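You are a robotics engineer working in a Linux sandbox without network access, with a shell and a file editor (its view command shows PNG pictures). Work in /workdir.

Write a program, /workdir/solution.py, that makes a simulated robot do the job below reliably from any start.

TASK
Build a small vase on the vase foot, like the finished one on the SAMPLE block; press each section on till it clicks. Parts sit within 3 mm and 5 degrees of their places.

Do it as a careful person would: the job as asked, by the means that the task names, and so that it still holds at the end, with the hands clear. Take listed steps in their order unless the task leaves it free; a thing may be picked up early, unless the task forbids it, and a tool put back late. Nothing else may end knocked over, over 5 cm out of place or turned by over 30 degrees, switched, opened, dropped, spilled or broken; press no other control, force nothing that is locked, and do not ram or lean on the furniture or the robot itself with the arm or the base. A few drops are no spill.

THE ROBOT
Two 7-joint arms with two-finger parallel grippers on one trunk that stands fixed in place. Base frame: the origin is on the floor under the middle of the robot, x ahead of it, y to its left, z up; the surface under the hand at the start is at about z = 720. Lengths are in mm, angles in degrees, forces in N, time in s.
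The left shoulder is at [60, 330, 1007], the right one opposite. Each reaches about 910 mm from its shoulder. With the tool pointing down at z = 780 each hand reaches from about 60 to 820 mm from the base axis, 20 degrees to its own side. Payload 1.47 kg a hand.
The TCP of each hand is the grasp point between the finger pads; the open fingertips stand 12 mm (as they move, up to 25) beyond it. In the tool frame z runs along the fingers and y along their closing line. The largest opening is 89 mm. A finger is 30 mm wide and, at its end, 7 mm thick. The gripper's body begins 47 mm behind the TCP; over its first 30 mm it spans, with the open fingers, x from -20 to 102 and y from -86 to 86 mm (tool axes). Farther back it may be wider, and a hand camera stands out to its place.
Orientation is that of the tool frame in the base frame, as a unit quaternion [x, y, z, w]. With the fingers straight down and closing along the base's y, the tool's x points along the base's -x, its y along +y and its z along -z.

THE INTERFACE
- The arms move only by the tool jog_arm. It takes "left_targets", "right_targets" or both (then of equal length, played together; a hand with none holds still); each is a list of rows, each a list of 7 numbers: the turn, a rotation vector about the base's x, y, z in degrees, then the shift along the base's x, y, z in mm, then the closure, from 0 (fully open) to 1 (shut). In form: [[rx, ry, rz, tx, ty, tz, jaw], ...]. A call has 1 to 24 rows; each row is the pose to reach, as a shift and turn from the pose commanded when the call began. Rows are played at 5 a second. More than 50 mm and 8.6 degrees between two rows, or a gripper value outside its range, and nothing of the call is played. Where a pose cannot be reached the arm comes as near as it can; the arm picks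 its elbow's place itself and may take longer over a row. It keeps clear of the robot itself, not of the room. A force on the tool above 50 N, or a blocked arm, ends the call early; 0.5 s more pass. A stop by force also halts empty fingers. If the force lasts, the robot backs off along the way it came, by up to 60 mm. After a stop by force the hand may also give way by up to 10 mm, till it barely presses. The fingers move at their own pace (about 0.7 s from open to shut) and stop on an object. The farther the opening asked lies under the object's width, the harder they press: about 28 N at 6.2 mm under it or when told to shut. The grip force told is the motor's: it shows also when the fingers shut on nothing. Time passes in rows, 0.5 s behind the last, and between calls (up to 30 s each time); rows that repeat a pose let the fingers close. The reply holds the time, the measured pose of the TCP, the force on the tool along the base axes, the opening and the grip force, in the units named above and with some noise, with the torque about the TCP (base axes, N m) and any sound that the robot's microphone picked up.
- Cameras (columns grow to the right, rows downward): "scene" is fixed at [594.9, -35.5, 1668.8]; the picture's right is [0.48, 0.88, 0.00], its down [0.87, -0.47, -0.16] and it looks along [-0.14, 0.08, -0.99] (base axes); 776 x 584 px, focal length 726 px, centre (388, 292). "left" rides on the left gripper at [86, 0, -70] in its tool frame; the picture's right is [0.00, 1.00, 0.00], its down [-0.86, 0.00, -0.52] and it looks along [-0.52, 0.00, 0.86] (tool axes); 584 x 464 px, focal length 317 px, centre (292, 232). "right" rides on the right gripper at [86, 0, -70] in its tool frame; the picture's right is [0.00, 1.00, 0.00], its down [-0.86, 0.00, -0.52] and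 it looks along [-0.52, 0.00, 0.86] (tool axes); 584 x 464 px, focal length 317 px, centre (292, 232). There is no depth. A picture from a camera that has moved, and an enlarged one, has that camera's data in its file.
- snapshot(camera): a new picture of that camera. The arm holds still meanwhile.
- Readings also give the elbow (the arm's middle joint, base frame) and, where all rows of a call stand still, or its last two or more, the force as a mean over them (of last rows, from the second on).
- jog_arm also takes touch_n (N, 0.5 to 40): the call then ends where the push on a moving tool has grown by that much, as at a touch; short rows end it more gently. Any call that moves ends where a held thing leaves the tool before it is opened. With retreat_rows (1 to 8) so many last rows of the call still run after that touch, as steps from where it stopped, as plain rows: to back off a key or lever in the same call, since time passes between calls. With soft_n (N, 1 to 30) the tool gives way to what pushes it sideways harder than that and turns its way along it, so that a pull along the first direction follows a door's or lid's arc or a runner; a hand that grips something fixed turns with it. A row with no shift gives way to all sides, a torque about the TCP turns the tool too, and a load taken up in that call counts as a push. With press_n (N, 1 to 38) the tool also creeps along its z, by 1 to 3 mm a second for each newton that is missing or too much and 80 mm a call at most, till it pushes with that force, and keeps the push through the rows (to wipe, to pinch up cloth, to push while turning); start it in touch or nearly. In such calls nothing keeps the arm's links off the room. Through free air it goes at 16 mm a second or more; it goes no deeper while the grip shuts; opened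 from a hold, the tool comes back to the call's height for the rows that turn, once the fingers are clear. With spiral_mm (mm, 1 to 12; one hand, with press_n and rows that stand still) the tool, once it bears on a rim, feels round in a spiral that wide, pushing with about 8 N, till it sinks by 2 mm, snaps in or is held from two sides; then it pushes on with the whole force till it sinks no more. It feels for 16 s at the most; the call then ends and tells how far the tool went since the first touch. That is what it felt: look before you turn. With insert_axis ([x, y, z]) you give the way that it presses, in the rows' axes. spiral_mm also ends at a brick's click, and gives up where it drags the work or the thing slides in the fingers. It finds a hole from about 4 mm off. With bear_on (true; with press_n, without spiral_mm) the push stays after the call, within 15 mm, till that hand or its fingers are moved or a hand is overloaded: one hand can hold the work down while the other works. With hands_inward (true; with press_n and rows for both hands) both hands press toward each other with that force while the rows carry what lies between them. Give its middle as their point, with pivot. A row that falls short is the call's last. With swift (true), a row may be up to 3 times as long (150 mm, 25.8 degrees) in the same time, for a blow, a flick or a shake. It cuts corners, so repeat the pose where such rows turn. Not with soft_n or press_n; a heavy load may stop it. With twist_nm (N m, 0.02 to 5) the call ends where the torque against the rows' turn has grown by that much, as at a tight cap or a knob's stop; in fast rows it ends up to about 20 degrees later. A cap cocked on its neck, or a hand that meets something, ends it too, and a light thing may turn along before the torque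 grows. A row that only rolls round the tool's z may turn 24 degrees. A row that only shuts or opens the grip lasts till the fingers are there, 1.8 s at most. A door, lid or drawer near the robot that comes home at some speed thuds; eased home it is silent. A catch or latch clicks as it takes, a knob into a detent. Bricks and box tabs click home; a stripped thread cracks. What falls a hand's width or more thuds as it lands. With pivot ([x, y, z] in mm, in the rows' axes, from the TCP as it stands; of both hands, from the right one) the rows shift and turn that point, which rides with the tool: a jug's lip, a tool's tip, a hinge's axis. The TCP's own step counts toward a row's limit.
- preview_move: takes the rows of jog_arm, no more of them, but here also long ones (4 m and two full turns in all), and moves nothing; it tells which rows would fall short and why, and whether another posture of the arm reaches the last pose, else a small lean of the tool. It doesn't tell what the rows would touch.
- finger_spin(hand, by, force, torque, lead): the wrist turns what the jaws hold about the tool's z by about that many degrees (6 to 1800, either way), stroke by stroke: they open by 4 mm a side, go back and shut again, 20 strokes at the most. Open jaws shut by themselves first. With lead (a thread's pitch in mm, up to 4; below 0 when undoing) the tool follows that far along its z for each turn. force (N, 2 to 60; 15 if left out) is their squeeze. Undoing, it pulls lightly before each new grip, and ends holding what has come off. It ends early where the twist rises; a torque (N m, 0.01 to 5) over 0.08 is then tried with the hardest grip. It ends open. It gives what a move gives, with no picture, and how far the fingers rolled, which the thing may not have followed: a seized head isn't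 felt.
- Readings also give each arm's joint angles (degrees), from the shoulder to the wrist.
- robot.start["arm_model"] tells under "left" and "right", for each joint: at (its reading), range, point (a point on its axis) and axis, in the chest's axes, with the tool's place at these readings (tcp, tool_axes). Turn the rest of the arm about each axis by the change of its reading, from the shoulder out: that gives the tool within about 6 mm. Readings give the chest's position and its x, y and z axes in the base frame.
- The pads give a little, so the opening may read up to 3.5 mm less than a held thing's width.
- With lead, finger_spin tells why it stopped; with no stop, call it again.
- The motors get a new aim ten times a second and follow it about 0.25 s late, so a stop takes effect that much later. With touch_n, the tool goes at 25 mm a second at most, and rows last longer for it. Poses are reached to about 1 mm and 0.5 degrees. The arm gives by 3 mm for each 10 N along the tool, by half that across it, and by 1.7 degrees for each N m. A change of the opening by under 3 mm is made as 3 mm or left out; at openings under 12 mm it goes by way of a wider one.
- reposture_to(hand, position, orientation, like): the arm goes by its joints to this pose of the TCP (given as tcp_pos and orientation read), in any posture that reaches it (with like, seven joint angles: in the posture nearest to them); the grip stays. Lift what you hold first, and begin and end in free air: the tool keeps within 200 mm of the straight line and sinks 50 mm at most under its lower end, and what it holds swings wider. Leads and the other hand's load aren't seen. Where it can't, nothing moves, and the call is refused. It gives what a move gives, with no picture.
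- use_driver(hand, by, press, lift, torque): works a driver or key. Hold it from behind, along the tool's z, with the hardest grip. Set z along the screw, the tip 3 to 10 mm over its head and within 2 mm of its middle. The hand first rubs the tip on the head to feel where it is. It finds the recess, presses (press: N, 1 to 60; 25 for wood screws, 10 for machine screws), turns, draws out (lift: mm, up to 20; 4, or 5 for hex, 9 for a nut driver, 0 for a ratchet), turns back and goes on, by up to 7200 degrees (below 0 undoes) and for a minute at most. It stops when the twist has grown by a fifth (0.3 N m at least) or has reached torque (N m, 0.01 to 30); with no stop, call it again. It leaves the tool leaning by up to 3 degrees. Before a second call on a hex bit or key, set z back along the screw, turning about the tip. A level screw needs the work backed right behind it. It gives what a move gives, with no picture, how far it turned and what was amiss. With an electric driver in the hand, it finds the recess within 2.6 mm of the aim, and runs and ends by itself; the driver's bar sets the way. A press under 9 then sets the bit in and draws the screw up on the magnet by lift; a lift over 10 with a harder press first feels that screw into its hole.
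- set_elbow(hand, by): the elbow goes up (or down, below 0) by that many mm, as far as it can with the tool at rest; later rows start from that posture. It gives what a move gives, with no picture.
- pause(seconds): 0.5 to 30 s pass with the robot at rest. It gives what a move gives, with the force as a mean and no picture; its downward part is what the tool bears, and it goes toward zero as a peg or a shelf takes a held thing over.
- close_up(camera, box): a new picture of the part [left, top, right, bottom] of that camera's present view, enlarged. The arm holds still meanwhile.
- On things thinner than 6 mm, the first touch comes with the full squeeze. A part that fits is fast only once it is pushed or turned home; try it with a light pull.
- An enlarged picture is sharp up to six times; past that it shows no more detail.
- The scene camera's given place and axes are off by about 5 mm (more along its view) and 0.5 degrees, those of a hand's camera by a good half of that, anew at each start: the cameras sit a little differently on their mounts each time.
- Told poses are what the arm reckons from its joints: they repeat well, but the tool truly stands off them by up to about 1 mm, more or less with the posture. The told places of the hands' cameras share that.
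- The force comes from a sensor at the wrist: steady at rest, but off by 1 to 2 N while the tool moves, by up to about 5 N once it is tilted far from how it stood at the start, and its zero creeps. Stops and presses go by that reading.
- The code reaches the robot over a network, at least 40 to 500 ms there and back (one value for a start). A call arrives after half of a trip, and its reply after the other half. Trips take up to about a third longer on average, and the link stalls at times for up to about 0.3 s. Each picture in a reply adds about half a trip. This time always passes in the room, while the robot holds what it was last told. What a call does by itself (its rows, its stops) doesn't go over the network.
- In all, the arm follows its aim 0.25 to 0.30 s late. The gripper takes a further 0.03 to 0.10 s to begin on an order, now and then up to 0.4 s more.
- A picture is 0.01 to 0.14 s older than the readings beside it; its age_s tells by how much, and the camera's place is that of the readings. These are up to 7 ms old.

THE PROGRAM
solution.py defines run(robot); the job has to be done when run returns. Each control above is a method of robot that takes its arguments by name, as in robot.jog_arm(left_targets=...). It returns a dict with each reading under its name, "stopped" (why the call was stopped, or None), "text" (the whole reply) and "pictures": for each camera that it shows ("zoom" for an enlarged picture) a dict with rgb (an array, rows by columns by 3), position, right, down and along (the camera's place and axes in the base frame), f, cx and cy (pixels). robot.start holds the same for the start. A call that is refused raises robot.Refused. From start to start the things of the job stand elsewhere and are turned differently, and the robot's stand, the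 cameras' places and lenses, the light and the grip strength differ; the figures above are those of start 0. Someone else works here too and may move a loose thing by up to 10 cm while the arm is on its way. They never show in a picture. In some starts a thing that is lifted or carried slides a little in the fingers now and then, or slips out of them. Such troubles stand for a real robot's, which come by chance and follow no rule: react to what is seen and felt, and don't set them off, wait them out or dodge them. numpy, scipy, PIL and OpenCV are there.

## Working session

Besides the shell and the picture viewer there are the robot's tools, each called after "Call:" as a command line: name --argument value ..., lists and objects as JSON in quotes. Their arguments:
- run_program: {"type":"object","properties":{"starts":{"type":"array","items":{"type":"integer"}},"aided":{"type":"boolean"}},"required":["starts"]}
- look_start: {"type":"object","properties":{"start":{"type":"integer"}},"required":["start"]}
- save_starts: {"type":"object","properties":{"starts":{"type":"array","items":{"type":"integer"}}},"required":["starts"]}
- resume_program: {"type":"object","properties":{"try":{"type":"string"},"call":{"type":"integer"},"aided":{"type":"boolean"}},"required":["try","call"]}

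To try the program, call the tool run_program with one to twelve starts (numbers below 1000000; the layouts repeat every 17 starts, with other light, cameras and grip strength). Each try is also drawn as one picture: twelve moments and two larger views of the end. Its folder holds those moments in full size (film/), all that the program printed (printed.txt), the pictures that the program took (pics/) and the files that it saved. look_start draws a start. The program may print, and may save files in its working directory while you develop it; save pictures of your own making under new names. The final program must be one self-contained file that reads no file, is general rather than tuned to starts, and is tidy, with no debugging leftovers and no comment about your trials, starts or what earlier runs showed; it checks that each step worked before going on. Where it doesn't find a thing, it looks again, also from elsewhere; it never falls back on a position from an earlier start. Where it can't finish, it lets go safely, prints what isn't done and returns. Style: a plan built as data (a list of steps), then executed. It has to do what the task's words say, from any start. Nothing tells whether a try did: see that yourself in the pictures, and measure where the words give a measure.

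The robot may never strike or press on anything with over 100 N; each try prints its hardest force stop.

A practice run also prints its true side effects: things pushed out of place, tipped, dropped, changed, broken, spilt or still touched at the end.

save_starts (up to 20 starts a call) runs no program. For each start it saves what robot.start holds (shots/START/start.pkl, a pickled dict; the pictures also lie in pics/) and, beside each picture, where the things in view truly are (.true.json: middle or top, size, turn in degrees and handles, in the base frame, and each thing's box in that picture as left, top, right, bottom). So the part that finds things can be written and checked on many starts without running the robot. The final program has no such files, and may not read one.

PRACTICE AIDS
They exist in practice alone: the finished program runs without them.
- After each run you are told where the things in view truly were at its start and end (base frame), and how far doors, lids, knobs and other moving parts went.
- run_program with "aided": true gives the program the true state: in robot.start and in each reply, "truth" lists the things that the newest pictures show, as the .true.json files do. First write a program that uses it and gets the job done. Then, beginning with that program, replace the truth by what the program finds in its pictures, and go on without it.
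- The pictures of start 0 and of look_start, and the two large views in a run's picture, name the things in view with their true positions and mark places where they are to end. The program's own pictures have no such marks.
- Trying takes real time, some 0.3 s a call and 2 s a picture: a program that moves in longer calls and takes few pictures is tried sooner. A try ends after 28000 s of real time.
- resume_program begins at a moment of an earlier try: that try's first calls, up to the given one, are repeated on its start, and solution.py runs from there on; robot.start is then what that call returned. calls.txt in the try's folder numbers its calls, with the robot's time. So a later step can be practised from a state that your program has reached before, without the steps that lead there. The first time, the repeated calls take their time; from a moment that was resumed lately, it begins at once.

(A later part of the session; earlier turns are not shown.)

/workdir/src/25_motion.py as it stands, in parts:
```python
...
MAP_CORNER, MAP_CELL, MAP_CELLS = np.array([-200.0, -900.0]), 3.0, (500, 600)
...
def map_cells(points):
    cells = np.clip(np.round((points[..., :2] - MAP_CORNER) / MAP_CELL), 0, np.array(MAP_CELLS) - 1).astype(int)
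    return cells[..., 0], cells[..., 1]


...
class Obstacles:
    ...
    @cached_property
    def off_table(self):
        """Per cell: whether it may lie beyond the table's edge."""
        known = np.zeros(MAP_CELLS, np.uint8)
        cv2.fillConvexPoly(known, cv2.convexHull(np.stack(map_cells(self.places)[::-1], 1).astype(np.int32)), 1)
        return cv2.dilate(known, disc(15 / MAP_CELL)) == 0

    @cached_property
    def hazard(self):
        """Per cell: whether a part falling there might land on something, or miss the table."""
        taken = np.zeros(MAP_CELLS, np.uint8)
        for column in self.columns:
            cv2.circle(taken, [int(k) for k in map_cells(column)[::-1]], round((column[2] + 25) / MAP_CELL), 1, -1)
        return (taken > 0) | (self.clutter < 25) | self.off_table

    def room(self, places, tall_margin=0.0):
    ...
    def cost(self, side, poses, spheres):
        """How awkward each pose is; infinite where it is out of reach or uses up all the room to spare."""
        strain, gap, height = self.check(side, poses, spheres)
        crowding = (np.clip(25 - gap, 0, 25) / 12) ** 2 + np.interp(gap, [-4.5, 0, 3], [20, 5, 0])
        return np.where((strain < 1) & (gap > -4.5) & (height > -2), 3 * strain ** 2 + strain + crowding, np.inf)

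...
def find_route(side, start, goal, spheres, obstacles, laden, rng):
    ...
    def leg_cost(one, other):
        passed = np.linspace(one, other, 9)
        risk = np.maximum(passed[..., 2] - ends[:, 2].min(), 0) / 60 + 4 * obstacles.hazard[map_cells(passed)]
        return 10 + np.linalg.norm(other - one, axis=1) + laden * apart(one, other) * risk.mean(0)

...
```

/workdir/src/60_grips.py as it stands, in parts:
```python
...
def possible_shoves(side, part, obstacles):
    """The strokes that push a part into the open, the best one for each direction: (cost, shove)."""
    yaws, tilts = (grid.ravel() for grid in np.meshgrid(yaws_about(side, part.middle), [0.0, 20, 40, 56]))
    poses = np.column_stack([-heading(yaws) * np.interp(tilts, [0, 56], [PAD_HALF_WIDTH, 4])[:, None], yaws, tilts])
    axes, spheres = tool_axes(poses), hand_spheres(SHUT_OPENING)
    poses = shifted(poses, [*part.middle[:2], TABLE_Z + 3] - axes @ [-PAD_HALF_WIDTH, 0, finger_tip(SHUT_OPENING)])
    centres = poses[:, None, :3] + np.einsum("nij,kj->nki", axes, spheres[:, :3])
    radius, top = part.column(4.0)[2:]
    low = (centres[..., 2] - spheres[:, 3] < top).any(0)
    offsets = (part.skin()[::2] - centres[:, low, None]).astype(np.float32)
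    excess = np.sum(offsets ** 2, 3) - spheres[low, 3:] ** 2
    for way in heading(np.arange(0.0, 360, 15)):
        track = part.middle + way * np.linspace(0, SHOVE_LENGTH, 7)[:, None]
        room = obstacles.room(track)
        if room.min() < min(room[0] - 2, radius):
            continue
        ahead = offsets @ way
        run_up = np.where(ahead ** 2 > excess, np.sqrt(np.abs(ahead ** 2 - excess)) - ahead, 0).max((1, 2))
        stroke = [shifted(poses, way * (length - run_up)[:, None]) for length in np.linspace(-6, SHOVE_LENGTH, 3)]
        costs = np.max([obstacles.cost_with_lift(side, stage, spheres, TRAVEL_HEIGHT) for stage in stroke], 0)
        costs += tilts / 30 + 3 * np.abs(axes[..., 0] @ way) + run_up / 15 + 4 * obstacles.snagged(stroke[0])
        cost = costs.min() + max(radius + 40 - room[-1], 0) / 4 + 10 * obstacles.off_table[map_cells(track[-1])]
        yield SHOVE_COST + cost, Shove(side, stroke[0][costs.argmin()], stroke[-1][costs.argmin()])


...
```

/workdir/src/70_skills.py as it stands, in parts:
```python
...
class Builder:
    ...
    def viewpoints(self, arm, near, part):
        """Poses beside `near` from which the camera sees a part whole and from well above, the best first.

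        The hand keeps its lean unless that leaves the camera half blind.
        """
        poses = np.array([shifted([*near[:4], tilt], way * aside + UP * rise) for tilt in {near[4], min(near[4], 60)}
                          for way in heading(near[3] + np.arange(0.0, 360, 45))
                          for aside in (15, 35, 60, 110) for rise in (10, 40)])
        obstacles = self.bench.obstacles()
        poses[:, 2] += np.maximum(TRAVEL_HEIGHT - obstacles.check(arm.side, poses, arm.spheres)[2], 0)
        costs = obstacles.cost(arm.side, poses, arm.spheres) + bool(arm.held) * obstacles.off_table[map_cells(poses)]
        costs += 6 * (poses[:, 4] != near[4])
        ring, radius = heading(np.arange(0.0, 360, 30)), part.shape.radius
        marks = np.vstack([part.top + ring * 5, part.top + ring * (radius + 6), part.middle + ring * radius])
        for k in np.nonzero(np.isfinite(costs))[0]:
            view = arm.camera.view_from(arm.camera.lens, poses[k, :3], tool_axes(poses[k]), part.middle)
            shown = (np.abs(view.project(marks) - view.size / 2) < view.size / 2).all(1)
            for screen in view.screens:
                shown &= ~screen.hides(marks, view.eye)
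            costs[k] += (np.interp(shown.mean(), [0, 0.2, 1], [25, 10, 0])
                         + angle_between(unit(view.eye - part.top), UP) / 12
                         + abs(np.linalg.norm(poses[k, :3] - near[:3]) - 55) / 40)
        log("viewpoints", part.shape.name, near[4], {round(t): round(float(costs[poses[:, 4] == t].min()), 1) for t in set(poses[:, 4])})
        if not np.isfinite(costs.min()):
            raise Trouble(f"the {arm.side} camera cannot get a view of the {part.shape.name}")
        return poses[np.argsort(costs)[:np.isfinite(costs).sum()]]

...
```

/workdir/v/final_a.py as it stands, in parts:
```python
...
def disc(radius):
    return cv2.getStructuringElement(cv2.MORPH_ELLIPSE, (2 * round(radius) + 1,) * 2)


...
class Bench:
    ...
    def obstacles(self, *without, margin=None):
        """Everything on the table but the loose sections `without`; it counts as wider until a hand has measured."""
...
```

```bash
cd /workdir && python3 - <<'E'
def sub(p, pairs):
    s=open(p).read()
    for a,b in pairs:
        assert s.count(a)==1,(p,a,s.count(a))
        s=s.replace(a,b)
    open(p,'w').write(s)
sub('src/70_skills.py',[
('''        costs = obstacles.cost(arm.side, poses, arm.spheres) + bool(arm.held) * obstacles.off_table[map_cells(poses)]
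        costs += 6 * (poses[:, 4] != near[4])
''','''        costs = obstacles.cost(arm.side, poses, arm.spheres) + 6 * (poses[:, 4] != near[4])
        costs += bool(arm.held) * np.minimum(obstacles.overhang[map_cells(poses)] / 6, 8)
'''),
('''        The hand keeps its lean unless that leaves the camera half blind.
''','''        The hand keeps its lean unless that leaves the camera half blind, and keeps its load over the table if it can.
'''),
])
sub('src/25_motion.py',[
('''    def off_table(self):
        """Per cell: whether it may lie beyond the table's edge."""
        known = np.zeros(MAP_CELLS, np.uint8)
        cv2.fillConvexPoly(known, cv2.convexHull(np.stack(map_cells(self.places)[::-1], 1).astype(np.int32)), 1)
        return cv2.dilate(known, disc(15 / MAP_CELL)) == 0

    @cached_property
    def hazard(self):
        """Per cell: whether a part falling there might land on something, or miss the table."""
''','''    def overhang(self):
        """Per cell: how far beyond the table's edge it may lie."""
        unknown = np.ones(MAP_CELLS, np.uint8)
        cv2.fillConvexPoly(unknown, cv2.convexHull(np.stack(map_cells(self.places)[::-1], 1).astype(np.int32)), 0)
        return np.maximum(cv2.distanceTransform(unknown, cv2.DIST_L2, 5) * MAP_CELL - 15, 0)

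    @cached_property
    def hazard(self):
        """Per cell: how bad it is to carry a part there, where it might land on something or miss the table."""
'''),
('''        return (taken > 0) | (self.clutter < 25) | self.off_table
''','''        return 4 * ((taken > 0) | (self.clutter < 25) | (self.overhang > 0)) + np.minimum(self.overhang / 5, 8)
'''),
('/ 60 + 4 * obstacles.hazard[map_cells(passed)]','/ 60 + obstacles.hazard[map_cells(passed)]'),
])
sub('src/60_grips.py',[('10 * obstacles.off_table[map_cells(track[-1])]','10 * (obstacles.overhang[map_cells(track[-1])] > 0)')])
E
grep -n "off_table" src/*.py dev/*.py | head; grep -h "left the tool" -A2 runs/0{20,24,28,33}_start*/log.txt | grep -E "recover" | awk '{print}' | cut -c1-110 | head -50
```

```text
[232s c158] recover 0.0 [670.5 -52.  832.8] [668.46 -53.18 772.63]
[637s c378] recover 22.0 [500.9  67.5 807. ] [501.34  67.47 771.96]
[180s c94] recover 0.0 [521.5 -11.7 848.1] [509.76 -14.3  798.54]
[479s c243] recover 0.0 [ 568.8 -279.1  814.6] [ 568.98 -279.26  771.01]
[478s c253] recover 0.0 [328.1 362.7 819.4] [327.74 362.55 774.91]
[646s c324] recover 0.0 [457.3 -75.4 955.8] [444.14 -68.28 914.97]
[553s c323] recover 0.0 [290.9 158.2 799.5] [283.7  118.76 781.56]
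[595s c343] recover 0.0 [277.   62.9 799.8] [283.13 102.67 781.62]grep: runs/020_start*/log.txt: No such file or directory
```

```bash
cd /workdir && sed -i 's/        log("viewpoints", part.shape.name, near\[4\], {round(t)/        log("viewpoints", part.shape.name, near[4], (poses[costs.argmin()] - near).round(), obstacles.overhang[map_cells(poses[costs.argmin()])].round(), {round(t)/' src/70_skills.py && sh dev/mk.sh && cp -r src v/src_1615
```

```text
2182 solution.py
```

Call:
run_program --starts '[104,105,106,107,108,109,110,111,113,114,115,120]'

```text
start 104: the program ran to its end; ended at 573 s after 376 calls; force stops 0; side effects: none; picture: runs/034_start104/film.png
truly, at the start (base frame, mm): vase foot middle [485.0, -61.0, 737.0], turned 30.0 degrees; lower belly cup middle [583.0, -160.0, 736.0], turned 98.0 degrees; belly ring middle [613.0, 96.0, 736.0], turned -83.0 degrees; shoulder ring middle [440.0, -169.0, 736.0], turned 152.0 degrees; neck cone middle [667.0, -53.0, 740.0], turned -171.0 degrees; neck collar middle [570.0, -280.0, 733.0], turned -34.0 degrees; neck bead middle [732.0, 97.0, 733.0], turned -103.0 degrees; throat tube middle [577.0, -24.0, 730.0], turned 88.0 degrees; fluted mouth middle [699.0, 44.0, 734.0], turned -132.0 degrees; hammer middle [728.0, -276.0, 736.0], turned -127.0 degrees; small sample vase middle [750.0, -85.0, 857.0], turned -135.0 degrees
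truly, at the end (base frame, mm): vase foot middle [486.0, -62.0, 737.0], turned 29.0 degrees; lower belly cup middle [486.0, -62.0, 762.0], turned 111.0 degrees; belly ring middle [486.0, -62.0, 785.0], turned -28.0 degrees; shoulder ring middle [486.0, -62.0, 809.0], turned 168.0 degrees; neck cone middle [486.0, -62.0, 837.0], turned -163.0 degrees; neck collar middle [486.0, -61.0, 863.0], turned -7.0 degrees; neck bead middle [486.0, -61.0, 880.0], turned -155.0 degrees; throat tube middle [486.0, -61.0, 901.0], turned -148.0 degrees; fluted mouth middle [486.0, -61.0, 922.0], turned -150.0 degrees
The vase is built; every section clicked.

start 105: the program ran to its end; ended at 1022 s after 545 calls; force stops 0; side effects: none; picture: runs/034_start105/film.png
truly, at the start (base frame, mm): vase foot middle [335.0, 202.0, 737.0], turned 174.0 degrees; lower belly cup middle [343.0, 101.0, 736.0], turned -47.0 degrees; belly ring middle [324.0, 584.0, 736.0], turned 140.0 degrees; shoulder ring middle [434.0, 189.0, 736.0], turned 170.0 degrees; neck cone middle [314.0, 297.0, 740.0], turned -105.0 degrees; neck collar middle [393.0, 416.0, 733.0], turned -98.0 degrees; neck bead middle [344.0, 505.0, 733.0], turned -21.0 degrees; throat tube middle [420.0, 272.0, 730.0], turned 46.0 degrees; fluted mouth middle [301.0, 387.0, 734.0], turned -40.0 degrees; hammer middle [610.0, 220.0, 736.0], turned -82.0 degrees; small sample vase middle [490.0, 370.0, 857.0], turned -90.0 degrees; sample block middle [490.0, 370.0, 734.0], turned -90.0 degrees; marker pen middle [740.0, 230.0, 729.0], turned -75.0 degrees
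truly, at the end (base frame, mm): vase foot middle [337.0, 202.0, 737.0], turned 175.0 degrees; belly ring middle [337.0, 202.0, 785.0], turned 73.0 degrees; shoulder ring middle [337.0, 202.0, 809.0], turned -164.0 degrees; neck cone middle [337.0, 202.0, 837.0], turned -110.0 degrees; neck collar middle [337.0, 202.0, 862.0], turned 107.0 degrees; neck bead middle [337.0, 202.0, 880.0], turned -75.0 degrees; throat tube middle [337.0, 202.0, 900.0], turned -47.0 degrees; fluted mouth middle [337.0, 202.0, 922.0], turned -77.0 degrees
put on the lower belly cup: the right camera has too few views of the lower belly cup that agree
put on the lower belly cup: the right hand stopped short: stopped in row 5 (right hand): the held thing left the tool; the commanded pose is now the measured one
put on the lower belly cup: the left hand stopped short: stopped in row 6 (left hand): the held thing left the tool; the commanded pose is now the measured one
put on the neck collar: the left hand stopped short: stopped in row 14 (left hand): the held thing left the tool; the commanded pose is now the measured one
put on the throat tube: the right hand stopped short: stopped in row 4 (right hand): the held thing left the tool; the commanded pose is now the measured one
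The vase is built; every section clicked.

start 106: the program ran to its end; ended at 648 s after 357 calls; force stops 0; side effects: none; picture: runs/034_start106/film.png
truly, at the start (base frame, mm): vase foot middle [757.0, -33.0, 737.0], turned 9.0 degrees; lower belly cup middle [492.0, -58.0, 736.0], turned -94.0 degrees; belly ring middle [678.0, 86.0, 736.0], turned -113.0 degrees; shoulder ring middle [482.0, -200.0, 736.0], turned 47.0 degrees; neck cone middle [561.0, 9.0, 740.0], turned 38.0 degrees; neck collar middle [467.0, -333.0, 733.0], turned -33.0 degrees; neck bead middle [638.0, -74.0, 733.0], turned -166.0 degrees; throat tube middle [542.0, -144.0, 730.0], turned 96.0 degrees; fluted mouth middle [586.0, -193.0, 734.0], turned -58.0 degrees; small sample vase middle [714.0, -191.0, 857.0], turned -135.0 degrees
truly, at the end (base frame, mm): vase foot middle [758.0, -33.0, 737.0], turned 10.0 degrees; lower belly cup middle [758.0, -33.0, 761.0], turned -27.0 degrees; belly ring middle [758.0, -33.0, 785.0], turned -123.0 degrees; shoulder ring middle [758.0, -33.0, 809.0], turned 128.0 degrees; neck cone middle [758.0, -33.0, 837.0], turned -48.0 degrees; neck collar middle [758.0, -33.0, 862.0], turned -56.0 degrees; neck bead middle [758.0, -33.0, 880.0], turned -108.0 degrees; throat tube middle [758.0, -33.0, 900.0], turned 122.0 degrees; fluted mouth middle [758.0, -33.0, 922.0], turned 9.0 degrees
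The vase is built; every section clicked.

start 107: the program ran to its end; ended at 592 s after 334 calls; force stops 0; side effects: none; picture: runs/034_start107/film.png
truly, at the start (base frame, mm): vase foot middle [524.0, -66.0, 737.0], turned -9.0 degrees; lower belly cup middle [429.0, -19.0, 736.0], turned 154.0 degrees; belly ring middle [591.0, 114.0, 736.0], turned -34.0 degrees; shoulder ring middle [452.0, -182.0, 736.0], turned 52.0 degrees; neck cone middle [716.0, 323.0, 740.0], turned 52.0 degrees; neck collar middle [598.0, 29.0, 733.0], turned 58.0 degrees; neck bead middle [484.0, 189.0, 733.0], turned -151.0 degrees; throat tube middle [404.0, -93.0, 730.0], turned -158.0 degrees; fluted mouth middle [501.0, 67.0, 734.0], turned 109.0 degrees; small sample vase middle [679.0, -14.0, 857.0], turned -135.0 degrees; sample block middle [679.0, -14.0, 734.0], turned -135.0 degrees
truly, at the end (base frame, mm): vase foot middle [524.0, -66.0, 737.0], turned -11.0 degrees; lower belly cup middle [525.0, -66.0, 761.0], turned -175.0 degrees; belly ring middle [525.0, -66.0, 785.0], turned -54.0 degrees; shoulder ring middle [525.0, -66.0, 809.0], turned 63.0 degrees; neck cone middle [525.0, -66.0, 837.0], turned 12.0 degrees; neck collar middle [525.0, -66.0, 862.0], turned 92.0 degrees; neck bead middle [525.0, -66.0, 880.0], turned -173.0 degrees; throat tube middle [525.0, -66.0, 900.0], turned -116.0 degrees; fluted mouth middle [525.0, -66.0, 922.0], turned 99.0 degrees
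The vase is built; every section clicked.

start 108: the program ran to its end; ended at 1382 s after 497 calls; force stops 0; side effects: bud cone on the floor; picture: runs/034_start108/film.png
truly, at the start (base frame, mm): vase foot middle [353.0, -83.0, 737.0], turned 153.0 degrees; lower belly cup middle [465.0, -168.0, 736.0], turned 175.0 degrees; belly ring middle [645.0, 16.0, 736.0], turned -139.0 degrees; shoulder ring middle [515.0, -247.0, 736.0], turned -31.0 degrees; neck cone middle [724.0, 96.0, 740.0], turned 9.0 degrees; neck collar middle [430.0, -279.0, 733.0], turned -180.0 degrees; neck bead middle [589.0, -146.0, 733.0], turned -64.0 degrees; throat tube middle [374.0, -207.0, 730.0], turned -157.0 degrees; fluted mouth middle [742.0, -39.0, 734.0], turned 73.0 degrees; small sample vase middle [679.0, -155.0, 857.0], turned -135.0 degrees; hammer middle [658.0, -346.0, 736.0], turned -127.0 degrees; sample block middle [679.0, -155.0, 734.0], turned -135.0 degrees; marker pen middle [757.0, -431.0, 729.0], turned -120.0 degrees; spanner middle [827.0, -120.0, 725.0], turned -130.0 degrees
truly, at the end (base frame, mm): vase foot middle [353.0, -84.0, 737.0], turned 153.0 degrees; lower belly cup middle [353.0, -84.0, 762.0], turned 171.0 degrees; belly ring middle [353.0, -84.0, 785.0], turned -166.0 degrees; shoulder ring middle [353.0, -84.0, 809.0], turned -5.0 degrees; neck cone middle [314.0, 137.0, 20.0], turned -17.0 degrees; neck collar middle [430.0, -279.0, 733.0], turned -180.0 degrees; neck bead middle [589.0, -146.0, 733.0], turned -64.0 degrees; throat tube middle [374.0, -207.0, 730.0], turned -157.0 degrees; fluted mouth middle [742.0, -39.0, 734.0], turned 73.0 degrees
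put on the neck cone: the left hand stopped short: stopped in row 15 (left hand): the held thing left the tool; the commanded pose is now the measured one
put on the neck cone: the neck cone is not where it seemed to be
put on the neck cone: the neck cone is not where it seemed to be
put on the neck cone: the neck cone is not where it seemed to be
put on the neck cone: the neck cone is not where it seemed to be
put on the neck cone: the neck cone is not where it seemed to be
put on the neck cone: the neck cone is not where it seemed to be
put on the neck cone: the neck cone is not where it seemed to be
Not done: put on the neck cone; press home the neck cone; put on the neck collar; press home the neck collar; put on the neck bead; press home the neck bead; put on the throat tube; press home the throat tube; put on the fluted mouth; press home the fluted mouth

start 109: the program ran to its end; ended at 676 s after 417 calls; force stops 0; side effects: none; picture: runs/034_start109/film.png
truly, at the start (base frame, mm): vase foot middle [568.0, -88.0, 737.0], turned -39.0 degrees; lower belly cup middle [483.0, -32.0, 736.0], turned -119.0 degrees; belly ring middle [638.0, -16.0, 736.0], turned 128.0 degrees; shoulder ring middle [596.0, -209.0, 736.0], turned -46.0 degrees; neck cone middle [663.0, 112.0, 740.0], turned -8.0 degrees; neck collar middle [551.0, 77.0, 733.0], turned -117.0 degrees; neck bead middle [750.0, 92.0, 733.0], turned -29.0 degrees; throat tube middle [642.0, -105.0, 730.0], turned 131.0 degrees; fluted mouth middle [757.0, 258.0, 734.0], turned 177.0 degrees
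truly, at the end (base frame, mm): vase foot middle [568.0, -89.0, 737.0], turned -38.0 degrees; lower belly cup middle [568.0, -88.0, 761.0], turned -117.0 degrees; belly ring middle [568.0, -88.0, 785.0], turned 128.0 degrees; shoulder ring middle [568.0, -88.0, 809.0], turned -4.0 degrees; neck cone middle [568.0, -88.0, 837.0], turned -65.0 degrees; neck collar middle [568.0, -88.0, 862.0], turned -132.0 degrees; neck bead middle [568.0, -88.0, 880.0], turned -21.0 degrees; throat tube middle [568.0, -88.0, 900.0], turned -160.0 degrees; fluted mouth middle [568.0, -88.0, 922.0], turned 144.0 degrees
put on the lower belly cup: the left camera has too few views of the lower belly cup that agree
put on the throat tube: the right hand stopped short: stopped in row 17 (right hand): the held thing left the tool; the commanded pose is now the measured one
The vase is built; every section clicked.

start 110: the program ran to its end; ended at 598 s after 359 calls; force stops 0; side effects: none; picture: runs/034_start110/film.png
truly, at the start (base frame, mm): vase foot middle [550.0, 45.0, 737.0], turned -157.0 degrees; lower belly cup middle [396.0, -5.0, 736.0], turned 92.0 degrees; belly ring middle [642.0, 156.0, 736.0], turned -24.0 degrees; shoulder ring middle [393.0, -171.0, 736.0], turned 90.0 degrees; neck cone middle [469.0, 86.0, 740.0], turned -91.0 degrees; neck collar middle [550.0, -153.0, 733.0], turned -135.0 degrees; neck bead middle [589.0, -40.0, 733.0], turned -29.0 degrees; throat tube middle [411.0, -82.0, 730.0], turned 105.0 degrees; fluted mouth middle [521.0, 167.0, 734.0], turned -123.0 degrees; small sample vase middle [714.0, -49.0, 857.0], turned -135.0 degrees; sample block middle [714.0, -49.0, 734.0], turned -135.0 degrees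; hammer middle [693.0, -240.0, 736.0], turned -127.0 degrees
truly, at the end (base frame, mm): vase foot middle [552.0, 44.0, 737.0], turned -157.0 degrees; lower belly cup middle [552.0, 44.0, 761.0], turned 91.0 degrees; belly ring middle [552.0, 44.0, 785.0], turned -37.0 degrees; shoulder ring middle [552.0, 44.0, 809.0], turned 114.0 degrees; neck cone middle [552.0, 44.0, 837.0], turned -60.0 degrees; neck collar middle [552.0, 44.0, 862.0], turned -120.0 degrees; neck bead middle [552.0, 44.0, 880.0], turned -137.0 degrees; throat tube middle [552.0, 44.0, 900.0], turned 45.0 degrees; fluted mouth middle [552.0, 44.0, 922.0], turned -134.0 degrees
put on the neck bead: the left hand stopped short: stopped in row 5 (left hand): the held thing left the tool; the commanded pose is now the measured one
The vase is built; every section clicked.

start 111: the program ran to its end; ended at 619 s after 404 calls; force stops 0; side effects: none; picture: runs/034_start111/film.png
truly, at the start (base frame, mm): vase foot middle [560.0, -169.0, 737.0], turned 64.0 degrees; lower belly cup middle [635.0, -223.0, 736.0], turned -128.0 degrees; belly ring middle [667.0, 65.0, 736.0], turned 99.0 degrees; shoulder ring middle [433.0, -228.0, 736.0], turned -126.0 degrees; neck cone middle [811.0, 123.0, 740.0], turned -115.0 degrees; neck collar middle [562.0, -35.0, 733.0], turned -37.0 degrees; neck bead middle [716.0, -25.0, 733.0], turned -144.0 degrees; throat tube middle [719.0, -97.0, 730.0], turned -10.0 degrees; fluted mouth middle [765.0, 201.0, 734.0], turned 27.0 degrees; small sample vase middle [785.0, -120.0, 857.0], turned -135.0 degrees; sample block middle [785.0, -120.0, 734.0], turned -135.0 degrees; hammer middle [764.0, -311.0, 736.0], turned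 -127.0 degrees
truly, at the end (base frame, mm): vase foot middle [560.0, -169.0, 737.0], turned 64.0 degrees; lower belly cup middle [560.0, -169.0, 762.0], turned -114.0 degrees; belly ring middle [560.0, -169.0, 785.0], turned 27.0 degrees; shoulder ring middle [560.0, -169.0, 809.0], turned -120.0 degrees; neck cone middle [560.0, -169.0, 837.0], turned -174.0 degrees; neck collar middle [560.0, -169.0, 863.0], turned -51.0 degrees; neck bead middle [560.0, -169.0, 880.0], turned -137.0 degrees; throat tube middle [560.0, -169.0, 901.0], turned 118.0 degrees; fluted mouth middle [560.0, -169.0, 922.0], turned -7.0 degrees
put on the lower belly cup: the right camera has too few views of the lower belly cup that agree
The vase is built; every section clicked.

start 113: the program ran to its end; ended at 756 s after 386 calls; force stops 0; side effects: none; picture: runs/034_start113/film.png
truly, at the start (base frame, mm): vase foot middle [463.0, -189.0, 737.0], turned -151.0 degrees; lower belly cup middle [407.0, -91.0, 736.0], turned -12.0 degrees; belly ring middle [634.0, -68.0, 736.0], turned 39.0 degrees; shoulder ring middle [599.0, -165.0, 736.0], turned -171.0 degrees; neck cone middle [712.0, 34.0, 740.0], turned -32.0 degrees; neck collar middle [487.0, -71.0, 733.0], turned -78.0 degrees; neck bead middle [527.0, -31.0, 733.0], turned 95.0 degrees; throat tube middle [503.0, -299.0, 730.0], turned -98.0 degrees; fluted mouth middle [630.0, 108.0, 734.0], turned 123.0 degrees; small sample vase middle [714.0, -120.0, 857.0], turned -135.0 degrees; hammer middle [693.0, -311.0, 736.0], turned -127.0 degrees
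truly, at the end (base frame, mm): vase foot middle [465.0, -189.0, 737.0], turned -151.0 degrees; lower belly cup middle [465.0, -189.0, 762.0], turned -29.0 degrees; belly ring middle [465.0, -189.0, 785.0], turned 67.0 degrees; shoulder ring middle [465.0, -189.0, 809.0], turned 179.0 degrees; neck cone middle [465.0, -189.0, 837.0], turned -61.0 degrees; neck collar middle [465.0, -189.0, 862.0], turned -50.0 degrees; neck bead middle [465.0, -189.0, 880.0], turned 82.0 degrees; throat tube middle [465.0, -189.0, 901.0], turned 38.0 degrees; fluted mouth middle [465.0, -189.0, 922.0], turned 104.0 degrees
put on the neck collar: the neck collar is not where it seemed to be
The vase is built; every section clicked.

start 114: the program ran to its end; ended at 558 s after 353 calls; force stops 0; side effects: none; picture: runs/034_start114/film.png
truly, at the start (base frame, mm): vase foot middle [377.0, 345.0, 737.0], turned -4.0 degrees; lower belly cup middle [282.0, 124.0, 736.0], turned 158.0 degrees; belly ring middle [391.0, 449.0, 736.0], turned -22.0 degrees; shoulder ring middle [414.0, 134.0, 736.0], turned -160.0 degrees; neck cone middle [291.0, 345.0, 740.0], turned -26.0 degrees; neck collar middle [362.0, 220.0, 733.0], turned -48.0 degrees; neck bead middle [362.0, 599.0, 733.0], turned -8.0 degrees; throat tube middle [427.0, 238.0, 730.0], turned -82.0 degrees; fluted mouth middle [295.0, 465.0, 734.0], turned -21.0 degrees; small sample vase middle [540.0, 370.0, 857.0], turned -90.0 degrees; sample block middle [540.0, 370.0, 734.0], turned -90.0 degrees; spanner middle [620.0, 500.0, 725.0], turned -85.0 degrees; hammer middle [660.0, 220.0, 736.0], turned -82.0 degrees
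truly, at the end (base frame, mm): vase foot middle [377.0, 345.0, 737.0], turned -5.0 degrees; belly ring middle [377.0, 345.0, 785.0], turned -42.0 degrees; shoulder ring middle [377.0, 345.0, 809.0], turned -130.0 degrees; neck cone middle [377.0, 345.0, 837.0], turned 78.0 degrees; neck collar middle [377.0, 345.0, 863.0], turned -25.0 degrees; neck bead middle [377.0, 345.0, 880.0], turned -110.0 degrees; throat tube middle [377.0, 345.0, 901.0], turned -70.0 degrees; fluted mouth middle [377.0, 345.0, 922.0], turned -48.0 degrees
put on the neck bead: the neck bead is not where it seemed to be
The vase is built; every section clicked.

start 115: the program ran to its end; ended at 723 s after 390 calls; force stops 0; side effects: none; picture: runs/034_start115/film.png
truly, at the start (base frame, mm): vase foot middle [591.0, -148.0, 737.0], turned 120.0 degrees; lower belly cup middle [511.0, -209.0, 736.0], turned -37.0 degrees; belly ring middle [722.0, 108.0, 736.0], turned -9.0 degrees; shoulder ring middle [327.0, -197.0, 736.0], turned -108.0 degrees; neck cone middle [520.0, 61.0, 740.0], turned 169.0 degrees; neck collar middle [452.0, -12.0, 733.0], turned 2.0 degrees; neck bead middle [523.0, -60.0, 733.0], turned -55.0 degrees; throat tube middle [411.0, -91.0, 730.0], turned 134.0 degrees; fluted mouth middle [596.0, 159.0, 734.0], turned -151.0 degrees; small sample vase middle [679.0, -85.0, 857.0], turned -135.0 degrees; sample block middle [679.0, -85.0, 734.0], turned -135.0 degrees; hammer middle [658.0, -276.0, 736.0], turned -127.0 degrees
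truly, at the end (base frame, mm): vase foot middle [593.0, -148.0, 737.0], turned 122.0 degrees; lower belly cup middle [593.0, -148.0, 762.0], turned -60.0 degrees; belly ring middle [593.0, -148.0, 785.0], turned -14.0 degrees; shoulder ring middle [593.0, -148.0, 809.0], turned -120.0 degrees; neck cone middle [593.0, -148.0, 837.0], turned 117.0 degrees; neck collar middle [593.0, -148.0, 863.0], turned -50.0 degrees; neck bead middle [593.0, -148.0, 880.0], turned -127.0 degrees; throat tube middle [593.0, -148.0, 901.0], turned -147.0 degrees; fluted mouth middle [593.0, -148.0, 922.0], turned -175.0 degrees
put on the shoulder ring: the left hand stopped short: stopped in row 6 (left hand): the held thing left the tool; the commanded pose is now the measured one
The vase is built; every section clicked.

start 120: the program ran to its end; ended at 926 s after 472 calls; force stops 0; side effects: none; picture: runs/034_start120/film.png
truly, at the start (base frame, mm): vase foot middle [412.0, 36.0, 737.0], turned -112.0 degrees; lower belly cup middle [290.0, 116.0, 736.0], turned -180.0 degrees; belly ring middle [366.0, 360.0, 736.0], turned 153.0 degrees; shoulder ring middle [297.0, 193.0, 736.0], turned -99.0 degrees; neck cone middle [252.0, 425.0, 740.0], turned -164.0 degrees; neck collar middle [449.0, 238.0, 733.0], turned -135.0 degrees; neck bead middle [367.0, 490.0, 733.0], turned -58.0 degrees; throat tube middle [243.0, 44.0, 730.0], turned -143.0 degrees; fluted mouth middle [439.0, 563.0, 734.0], turned -18.0 degrees; small sample vase middle [490.0, 320.0, 857.0], turned -90.0 degrees; hammer middle [610.0, 170.0, 736.0], turned -82.0 degrees; spanner middle [570.0, 450.0, 725.0], turned -85.0 degrees; sample block middle [490.0,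 320.0, 734.0], turned -90.0 degrees; dot punch middle [714.0, 530.0, 789.0], turned -90.0 degrees; marker pen middle [740.0, 180.0, 729.0], turned -75.0 degrees; ring punch middle [714.0, 410.0, 790.0], turned -90.0 degrees
truly, at the end (base frame, mm): vase foot middle [412.0, 37.0, 737.0], turned -113.0 degrees; lower belly cup middle [412.0, 37.0, 762.0], turned 162.0 degrees; belly ring middle [412.0, 37.0, 785.0], turned -171.0 degrees; shoulder ring middle [412.0, 37.0, 809.0], turned -119.0 degrees; neck cone middle [412.0, 37.0, 837.0], turned -179.0 degrees; neck collar middle [412.0, 37.0, 863.0], turned 154.0 degrees; neck bead middle [412.0, 37.0, 880.0], turned 175.0 degrees; throat tube middle [412.0, 37.0, 901.0], turned -44.0 degrees; fluted mouth middle [412.0, 37.0, 922.0], turned -89.0 degrees
put on the neck cone: the right hand stopped short: stopped in row 9 (right hand): the held thing left the tool; the commanded pose is now the measured one
put on the neck bead: the left hand stopped short: stopped in row 5 (left hand): the held thing left the tool; the commanded pose is now the measured one
put on the neck bead: the left hand stopped short: stopped in row 9 (left hand): the held thing left the tool; the commanded pose is now the measured one
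The vase is built; every section clicked.
```

```bash
cd /workdir; for s in 105 109 111; do echo "## $s"; sed -n '1,/too few/p' runs/034_start$s/log.txt | grep -E "sight|mount| head" | cut -c1-150; done; echo; sed -n '/put on the neck cone 0/,/put on the neck cone 2/p' runs/034_start108/log.txt | grep -vE "found " | cut -c1-200; grep -hE "OOR|REFUSED|EXC" runs/034*/log.txt | cut -c1-300
```

```text
## 105
[37s c18] sight lower belly cup [342.97 100.87 716.92] [ 4.7  -3.43 -3.08] 0.56 [] cover 0.68 #1
[37s c18] head [342.97 100.87 716.92] 0.56
[41s c20] sight lower belly cup [342.5  100.41 717.06] [-1.09 -1.63 -2.94] 0.53 [] cover 0.72 #2
[41s c20] head [342.5  100.41 717.06] 0.53
[44s c22] sight lower belly cup [345.16 106.21 719.26] [ 1.57  4.17 -0.74] 0.03 [] cover 0.0 #3
[44s c22] head [345.07 106.38 718.89] 0.03
[47s c24] sight lower belly cup [343.72  95.67 716.99] [ 0.13 -6.37 -3.01] 0.02 [] cover 0.0 #4
[47s c24] head [343.6   95.66 717.26] 0.02
[52s c26] sight lower belly cup [353.75 117.39 723.47] [10.16 15.36  3.47] 0.02 [] cover 0.0 #5
[52s c26] head [353.75 117.37 723.68] 0.02
[56s c28] sight lower belly cup [338.16 106.12 713.53] [-5.43  4.09 -6.47] 0.03 [] cover 0.0 #6
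[56s c28] head [338.26 106.08 713.31] 0.03
[58s c30] sight lower belly cup [335.99  97.18 710.74] [-7.6  -4.86 -9.26] 0.03 [] cover 0.0 #7
[58s c30] head [336.01  97.27 710.79] 0.03
[69s c34] sight lower belly cup [331.98  91.74 727.7 ] [-11.61 -10.3    7.7 ] 0.02 [] cover 0.0 #8
[69s c34] head [332.12  91.76 727.19] 0.02
## 109
[34s c18] sight lower belly cup [480.81 -24.42 715.8 ] [-4.02  2.3  -4.2 ] 0.52 [] cover 0.75 #1
[34s c18] head [480.81 -24.42 715.79] 0.52
[38s c20] sight lower belly cup [488.56 -29.84 716.  ] [ 6.3  -4.23 -4.  ] 0.51 [] cover 0.72 #2
[38s c20] head [488.56 -29.84 716.  ] 0.51
[40s c22] sight lower belly cup [498.73 -23.18 713.77] [16.48  2.42 -6.23] 0.02 [] cover 0.0 #3
[40s c22] head [498.96 -23.1  713.55] 0.02
[43s c24] sight lower belly cup [470.73 -41.69 729.43] [-11.53 -16.09   9.43] 0.04 [] cover 0.06 #4
[43s c24] head [470.82 -41.53 730.01] 0.04
[47s c26] sight lower belly cup [477.74 -26.12 714.02] [-4.51 -0.52 -5.98] 0.02 [] cover 0.0 #5
[47s c26] head [477.68 -26.11 714.01] 0.02
[51s c28] sight lower belly cup [471.33 -17.27 722.71] [-10.93   8.33   2.71] 0.03 [] cover 0.0 #6
[51s c28] head [471.09 -17.38 722.34] 0.03
[53s c30] sight lower belly cup [477.03 -29.67 715.26] [-5.23 -4.07 -4.74] 0.03 [] cover 0.0 #7
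[53s c30] head [477.41 -29.4  716.94] 0.03
[62s c34] sight lower belly cup [469.29 -21.27 714.03] [-12.96   4.33  -5.97] 0.03 [] cover 0.0 #8
[62s c34] head [469.35 -21.28 713.94] 0.03
## 111
[32s c18] sight lower belly cup [ 632.42 -221.03  718.94] [-1.16 -8.38 -1.06] 0.56 [] cover 0.71 #1
[32s c18] head [ 632.42 -221.03  718.93] 0.56
[37s c20] sight lower belly cup [ 637.   -221.01  719.21] [ 4.14 -0.14 -0.79] 0.54 [] cover 0.72 #2
[37s c20] head [ 637.   -221.01  719.21] 0.54
[39s c22] sight lower belly cup [ 631.25 -198.27  717.46] [-1.61 22.59 -2.54] 0.01 [] cover 0.0 #3
[39s c22] head [ 631.37 -198.1   717.68] 0.01
[43s c24] sight lower belly cup [ 629.51 -203.94  713.97] [-3.36 16.92 -6.03] 0.01 [] cover 0.0 #4
[43s c24] head [ 629.33 -204.05  713.9 ] 0.01
[46s c26] sight lower belly cup [ 615.88 -227.84  711.16] [-16.99  -6.97  -8.84] 0.01 [] cover 0.0 #5
[46s c26] head [ 615.91 -227.83  711.23] 0.01
[51s c29] sight lower belly cup [ 642.97 -232.19  710.71] [ 10.11 -11.33  -9.29] 0.01 [] cover 0.0 #6
[51s c29] head [ 642.97 -232.16  710.47] 0.01
[54s c31] sight lower belly cup [ 644.55 -237.18  714.43] [ 11.69 -16.32  -5.57] 0.03 [] cover 0.0 #7
[54s c31] head [ 644.37 -237.31  714.61] 0.03
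[56s c33] sight lower belly cup [ 639.39 -214.4   723.08] [6.52 6.47 3.08] 0.01 [] cover 0.0 #8
[56s c33] head [ 639.39 -214.38  723.13] 0.01

[284s c178] ===== put on the neck cone 0
[289s c182]    stack 1.25
[289s c189] survey [] {'fluted mouth': (([742., -36., 733.]), 0), 'neck cone': (([722.,  99., 740.]), 0), 'neck bead': (([ 589., -144.,  733.]), 0), 'neck collar': (([ 432., -280.,  733.]), 0), 'throa
[289s c189] choose 0.92 ('left', ([724.53,  98.63, 781.22, -19.2 ,  12.  ])) -1.58 None
[289s c189] viewpoints neck cone 12.0 [-57.  20.  10.   0.   0.] 23.0 {12: 0.7}
[302s c191] elbow 0.91 [668. 118. 812. -19.  12.] [19. 36.  0. 97. -0. 36.  1.]
[302s c192] sight neck cone [724.03  95.89 720.41] [ 1.59 -3.46  0.41] 0.55 [] cover 0.55 #35
[304s c193] elbow 0.2 [726.  95. 802. -19.  12.] [19. 49.  0. 76. -1. 43.  1.]
[304s c194] sight neck cone [724.79  95.98 720.48] [0.78 0.1  0.48] 0.54 [] cover 0.89 #36
[304s c194] both [724.22  96.2  759.92] [ 0.13  0.14 -0.04] [0. 0. 1.] 0.42 0.53 edges 416.81
[308s c196] down [-0.    0.03 -0.02] [0.1 0.  0.8] None
[309s c197] grip 14.4 15.14 [-0.    0.03 -0.02] [0.  0.1 0.9] 24.9
[311s c198] yaw -54.65 [354.76 -85.55 898.73 -54.65  12.11]
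[311s c198] viewpoints shoulder ring 12.11 [-35.  49.  10.   0.   0.] 139.0 {12: 8.6}
    !! c199 jog_arm thud stopped in row 15 (left hand): the held thing left the tool; the commanded pose is now the measured one
put on the neck cone: the left hand stopped short: stopped in row 15 (left hand): the held thing left the tool; the commanded pose is now the measured one
[314s c199] ===== put on the neck cone 1
[314s c199] recover 0.0 [471.1 -93.9 901.6] [469.16 -91.45 839.76]
    !! c200 jog_arm thud, thud None
[324s c206]    stack 1.26
[324s c214]    search neck cone []
[324s c214] survey ['neck cone'] {'fluted mouth': (([743., -37., 733.]), 0), 'neck bead': (([ 589., -144.,  733.]), 0), 'neck collar': (([ 432., -280.,  733.]), 0), 'throat tube': (([ 375., -208.,  73
[324s c214] viewpoints neck cone 0.0 [-46. -39.  10.   0.   0.] 82.0 {0: 1.4}
[371s c216] elbow 1.97 [ 308. -123.  906.   40.    0.] [ 39. -25.   1. 151.   1.  53.  -0.]
[371s c217] sight neck cone [353.54 -84.52 817.02] [ 0.02 -0.72  0.02] 0.19 [] cover 0.95 #37
[373s c218] elbow 10.8 [ 357.  -33. 1080.   45.   25.] [ 41. -31.   4. 136.   2.  50.  -2.]
[373s c218] lookout right [ 356.98  -33.02 1080.     45.     25.  ]
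[373s c220]    search neck cone []
[394s c224] elbow 6.09 [ 357.   33. 1080.  -45.   25.] [ 42. -30.   2. 136.   2.  50.  -2.]
[394s c224] lookout left [ 356.98   33.02 1080.    -45.     25.  ]
[394s c226]    search neck cone []
[414s c230] elbow 1.88 [ 478. -294. 1080.    5.   25.] [  4. -31.   1. 136.   1.  50.  -1.]
[414s c230] lookout right [ 478.4  -293.39 1080.      5.     25.  ]
[414s c234]    search neck cone [((0.27), ([ 559., -603.,  747.]), 68), ((0.2), ([ 803., -562.,  749.]), 51)]
[447s c235] elbow 8.21 [ 621.  -68. 1080.   25.   25.] [13.  9. 13. 97. -3. 49.  2.]
[447s c235] lookout right [ 621.91  -67.98 1080.     25.     25.  ]
[447s c237]    search neck cone [((0.37), ([ 670., -168.,  979.]), 113)]
[467s c241] elbow 1.83 [ 622.   68. 1079.  -25.   25.] [22.  9.  3. 97. -0. 50.  0.]
[467s c241] lookout left [ 621.91   67.98 1080.    -25.     25.  ]
[467s c242]    search neck cone []
[470s c243] elbow 22.84 [ 478.  294. 1081.   -5.   25.] [ 14. -31.  -7. 136.  -6.  50.   5.]
[470s c243] lookout left [ 478.4   293.39 1080.     -5.     25.  ]
[470s c245]    search neck cone []
[488s c249] elbow 0.8 [ 671. -438. 1080.  -10.   25.] [-10.   8.  -1.  97.   0.  49.  -0.]
[488s c249] lookout right [ 670.58 -437.66 1080.    -10.     25.  ]
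[488s c252]    search neck cone []
[509s c253] elbow 33.72 [ 403. -572. 1080.  -35.   25.] [-22. -31. -10. 136.  -9.  50.   7.]
[509s c253] lookout right [ 404.04 -570.9  1080.    -35.     25.  ]
[509s c255]    search neck cone [((0.41), ([ 781., -595.,  749.]), 50)]
[509s c255] choose inf None 7.6 ('right', 'girth', ([ 761.67, -584.35,  750.27,  -29.03,   24.  ]), None, None)
[509s c255] viewpoints neck cone 24.0 [-13.   7.  40.   0.   0.] 396.0 {24: 0.7}
[520s c256] elbow 12.26 [ 754. -597.  849.  -29.   24.] [-16.  46.  -5.  78.  -0.  32.  10.]
[520s c257] sight neck cone [ 773.09 -593.84  709.27] [  5.78  -6.37 -26.53] 0.0 [] cover 0.0 #38
put on the neck cone: the neck cone is not where it seemed to be
[520s c257] ===== put on the neck cone 2
```

```bash
cd /workdir && for d in runs/0{24,28,33,34}_start*; do grep -B12 -A3 "jog_arm.*left the tool" $d/log.txt | grep -E "grip |recover|jog_arm.*left the tool" | sed -E 's/\(.*//; s/ +/ /g' | cut -c1-90 | tr '\n' '|' | sed "s#^#$d #; s/$/\n/"; done | grep recover | cut -c1-700
```

```text
runs/024_start53 [230s c157] grip 14.3 15.14 [ 0.22 -0.04 -0.65] [0. 0.2 0.2] 27.6| !! c158 jog_arm None stopped in row 5 |[232s c158] recover 0.0 [670.5 -52. 832.8] [668.46 -53.18 772.63]| !! c360 jog_arm None stopped in row 5 |
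runs/024_start56 [635s c377] grip 48.8 50.0 [ 0.01 -0.37 0.16] [-0.4 0. -0.2] 27.7| !! c378 jog_arm None stopped in row 5 |[637s c378] recover 22.0 [500.9 67.5 807. ] [501.34 67.47 771.96]| !! c418 jog_arm None stopped in row 4 |
runs/028_start87 [175s c92] grip 46.3 47.3 [-0.37 -0.04 0.41] [0.5 1. 0.1] 27.9| !! c94 jog_arm None stopped in row 7 |[180s c94] recover 0.0 [521.5 -11.7 848.1] [509.76 -14.3 798.54]|[478s c242] grip 14.0 14.48 [ 0.01 -0.21 0.12] [0.3 0.7 0.1] 28.1| !! c243 jog_arm None stopped in row 5 |[479s c243] recover 0.0 [ 568.8 -279.1 814.6] [ 568.98 -279.26 771.01]| !! c442 jog_arm None stopped in row 3 |
runs/033_start103 [475s c251] grip 13.2 13.6 [ 1.06 -0.24 0.23] [ 0. -0.4 0.8] 27.8| !! c253 jog_arm None stopped in row 6 |[478s c253] recover 0.0 [328.1 362.7 819.4] [327.74 362.55 774.91]|[636s c321] grip 15.2 16.3 [ 0.07 -0.23 -0.09] [ 0.2 0.4 -0.2] 27.8| !! c324 jog_arm thud, thud stopped in row 6 |[646s c324] recover 0.0 [457.3 -75.4 955.8] [444.14 -68.28 914.97]|
runs/033_start86 [552s c322] grip 15.6 16.3 [-0.02 0.03 -0.2 ] [ 1. -0.3 0.2] 28.1| !! c323 jog_arm None stopped in row 5 |[553s c323] recover 0.0 [290.9 158.2 799.5] [283.7 118.76 781.56]|[593s c342] grip 15.6 16.3 [ 0.12 -0.27 0.48] [ 0.2 0.2 -0.5] 27.9| !! c343 jog_arm None stopped in row 5 |[595s c343] recover 0.0 [277. 62.9 799.8] [283.13 102.67 781.62]| !! c451 jog_arm None stopped in row 5 |
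runs/034_start105 [164s c88] grip 49.1 50.0 [ 0.19 -0.15 0.02] [ 0. -0.4 0.3] 28.0| !! c89 jog_arm None stopped in row 5 |[166s c89] recover 25.9 [356.8 33.6 818.8] [356.54 33.81 772.25]|[300s c143] grip 49.7 50.0 [ 0.1 -0.13 0.07] [ 0.1 0.3 -0.1] 28.1| !! c145 jog_arm None stopped in row 6 |[304s c145] recover 0.0 [354.7 154.7 824.7] [355. 154.64 778.04]|[564s c304] grip 14.0 14.48 [0.54 0.42 0.03] [0.6 0.3 0.2] 28.0| !! c306 jog_arm thud stopped in row 14 |[569s c306] recover 0.0 [356.7 269.9 890.5] [357.8 270.62 847.11]|[819s c445] grip 15.1 16.3 [0.05 0.03 0.18] [ 0.7 -1.1 0.3] 28.2| !! c450 jog_arm thud, thud stopped in row 4 |[828s c450] recover 0.0 [362.3 158.4 949.6] [348.81 165.69 9
runs/034_start108 [309s c197] grip 14.4 15.14 [-0. 0.03 -0.02] [0. 0.1 0.9] 24.9| !! c199 jog_arm thud stopped in row 15 |[314s c199] recover 0.0 [471.1 -93.9 901.6] [469.16 -91.45 839.76]|
runs/034_start109 [477s c314] grip 30.7 30.65 [0.33 0.05 0.41] [-1.7 -0.9 3. ] 28.2| !! c316 jog_arm thud stopped in row 17 |[484s c316] recover 0.0 [560.3 56. 804.1] [571.92 43.24 785.95]| !! c414 jog_arm None stopped in row 5 |
runs/034_start110 [352s c227] grip 13.2 13.6 [-0.51 -0.07 0.28] [-1.1 -0.6 0.3] 27.3| !! c228 jog_arm None stopped in row 5 |[353s c228] recover 0.0 [588.6 -40.2 816.8] [588.6 -40.1 772.95]|
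runs/034_start115 [305s c165] grip 28.1 29.94 [0.12 0.07 0.49] [ 0.4 0. -0.5] 27.6| !! c167 jog_arm None stopped in row 6 |[309s c167] recover 0.0 [ 423.9 -151.4 831.9] [ 423.71 -149.27 779.24]| !! c387 jog_arm None stopped in row 3 |
runs/034_start120 [273s c158] grip 14.4 15.14 [-0.08 0.23 0.61] [ 0.4 -0.3 0.4] 27.9| !! c160 jog_arm None stopped in row 9 |[277s c160] recover 0.0 [283.4 238.8 838.9] [286.15 235.1 776.04]|[485s c274] grip 13.2 13.6 [-0.27 -0.09 -0.37] [-0.1 -0.2 -0.2] 27.7| !! c276 jog_arm None stopped in row 5 |[489s c276] recover 0.0 [318.7 405.9 825.6] [311.68 403.9 782.74]|[653s c337] grip 12.8 13.6 [ 0.17 -0.28 0.05] [ 0.1 0.4 -0.3] 28.1| !! c339 jog_arm None stopped in row 9 |[658s c339] recover 0.0 [350. 300.8 807.6] [331.87 279.57 783.37]|
```

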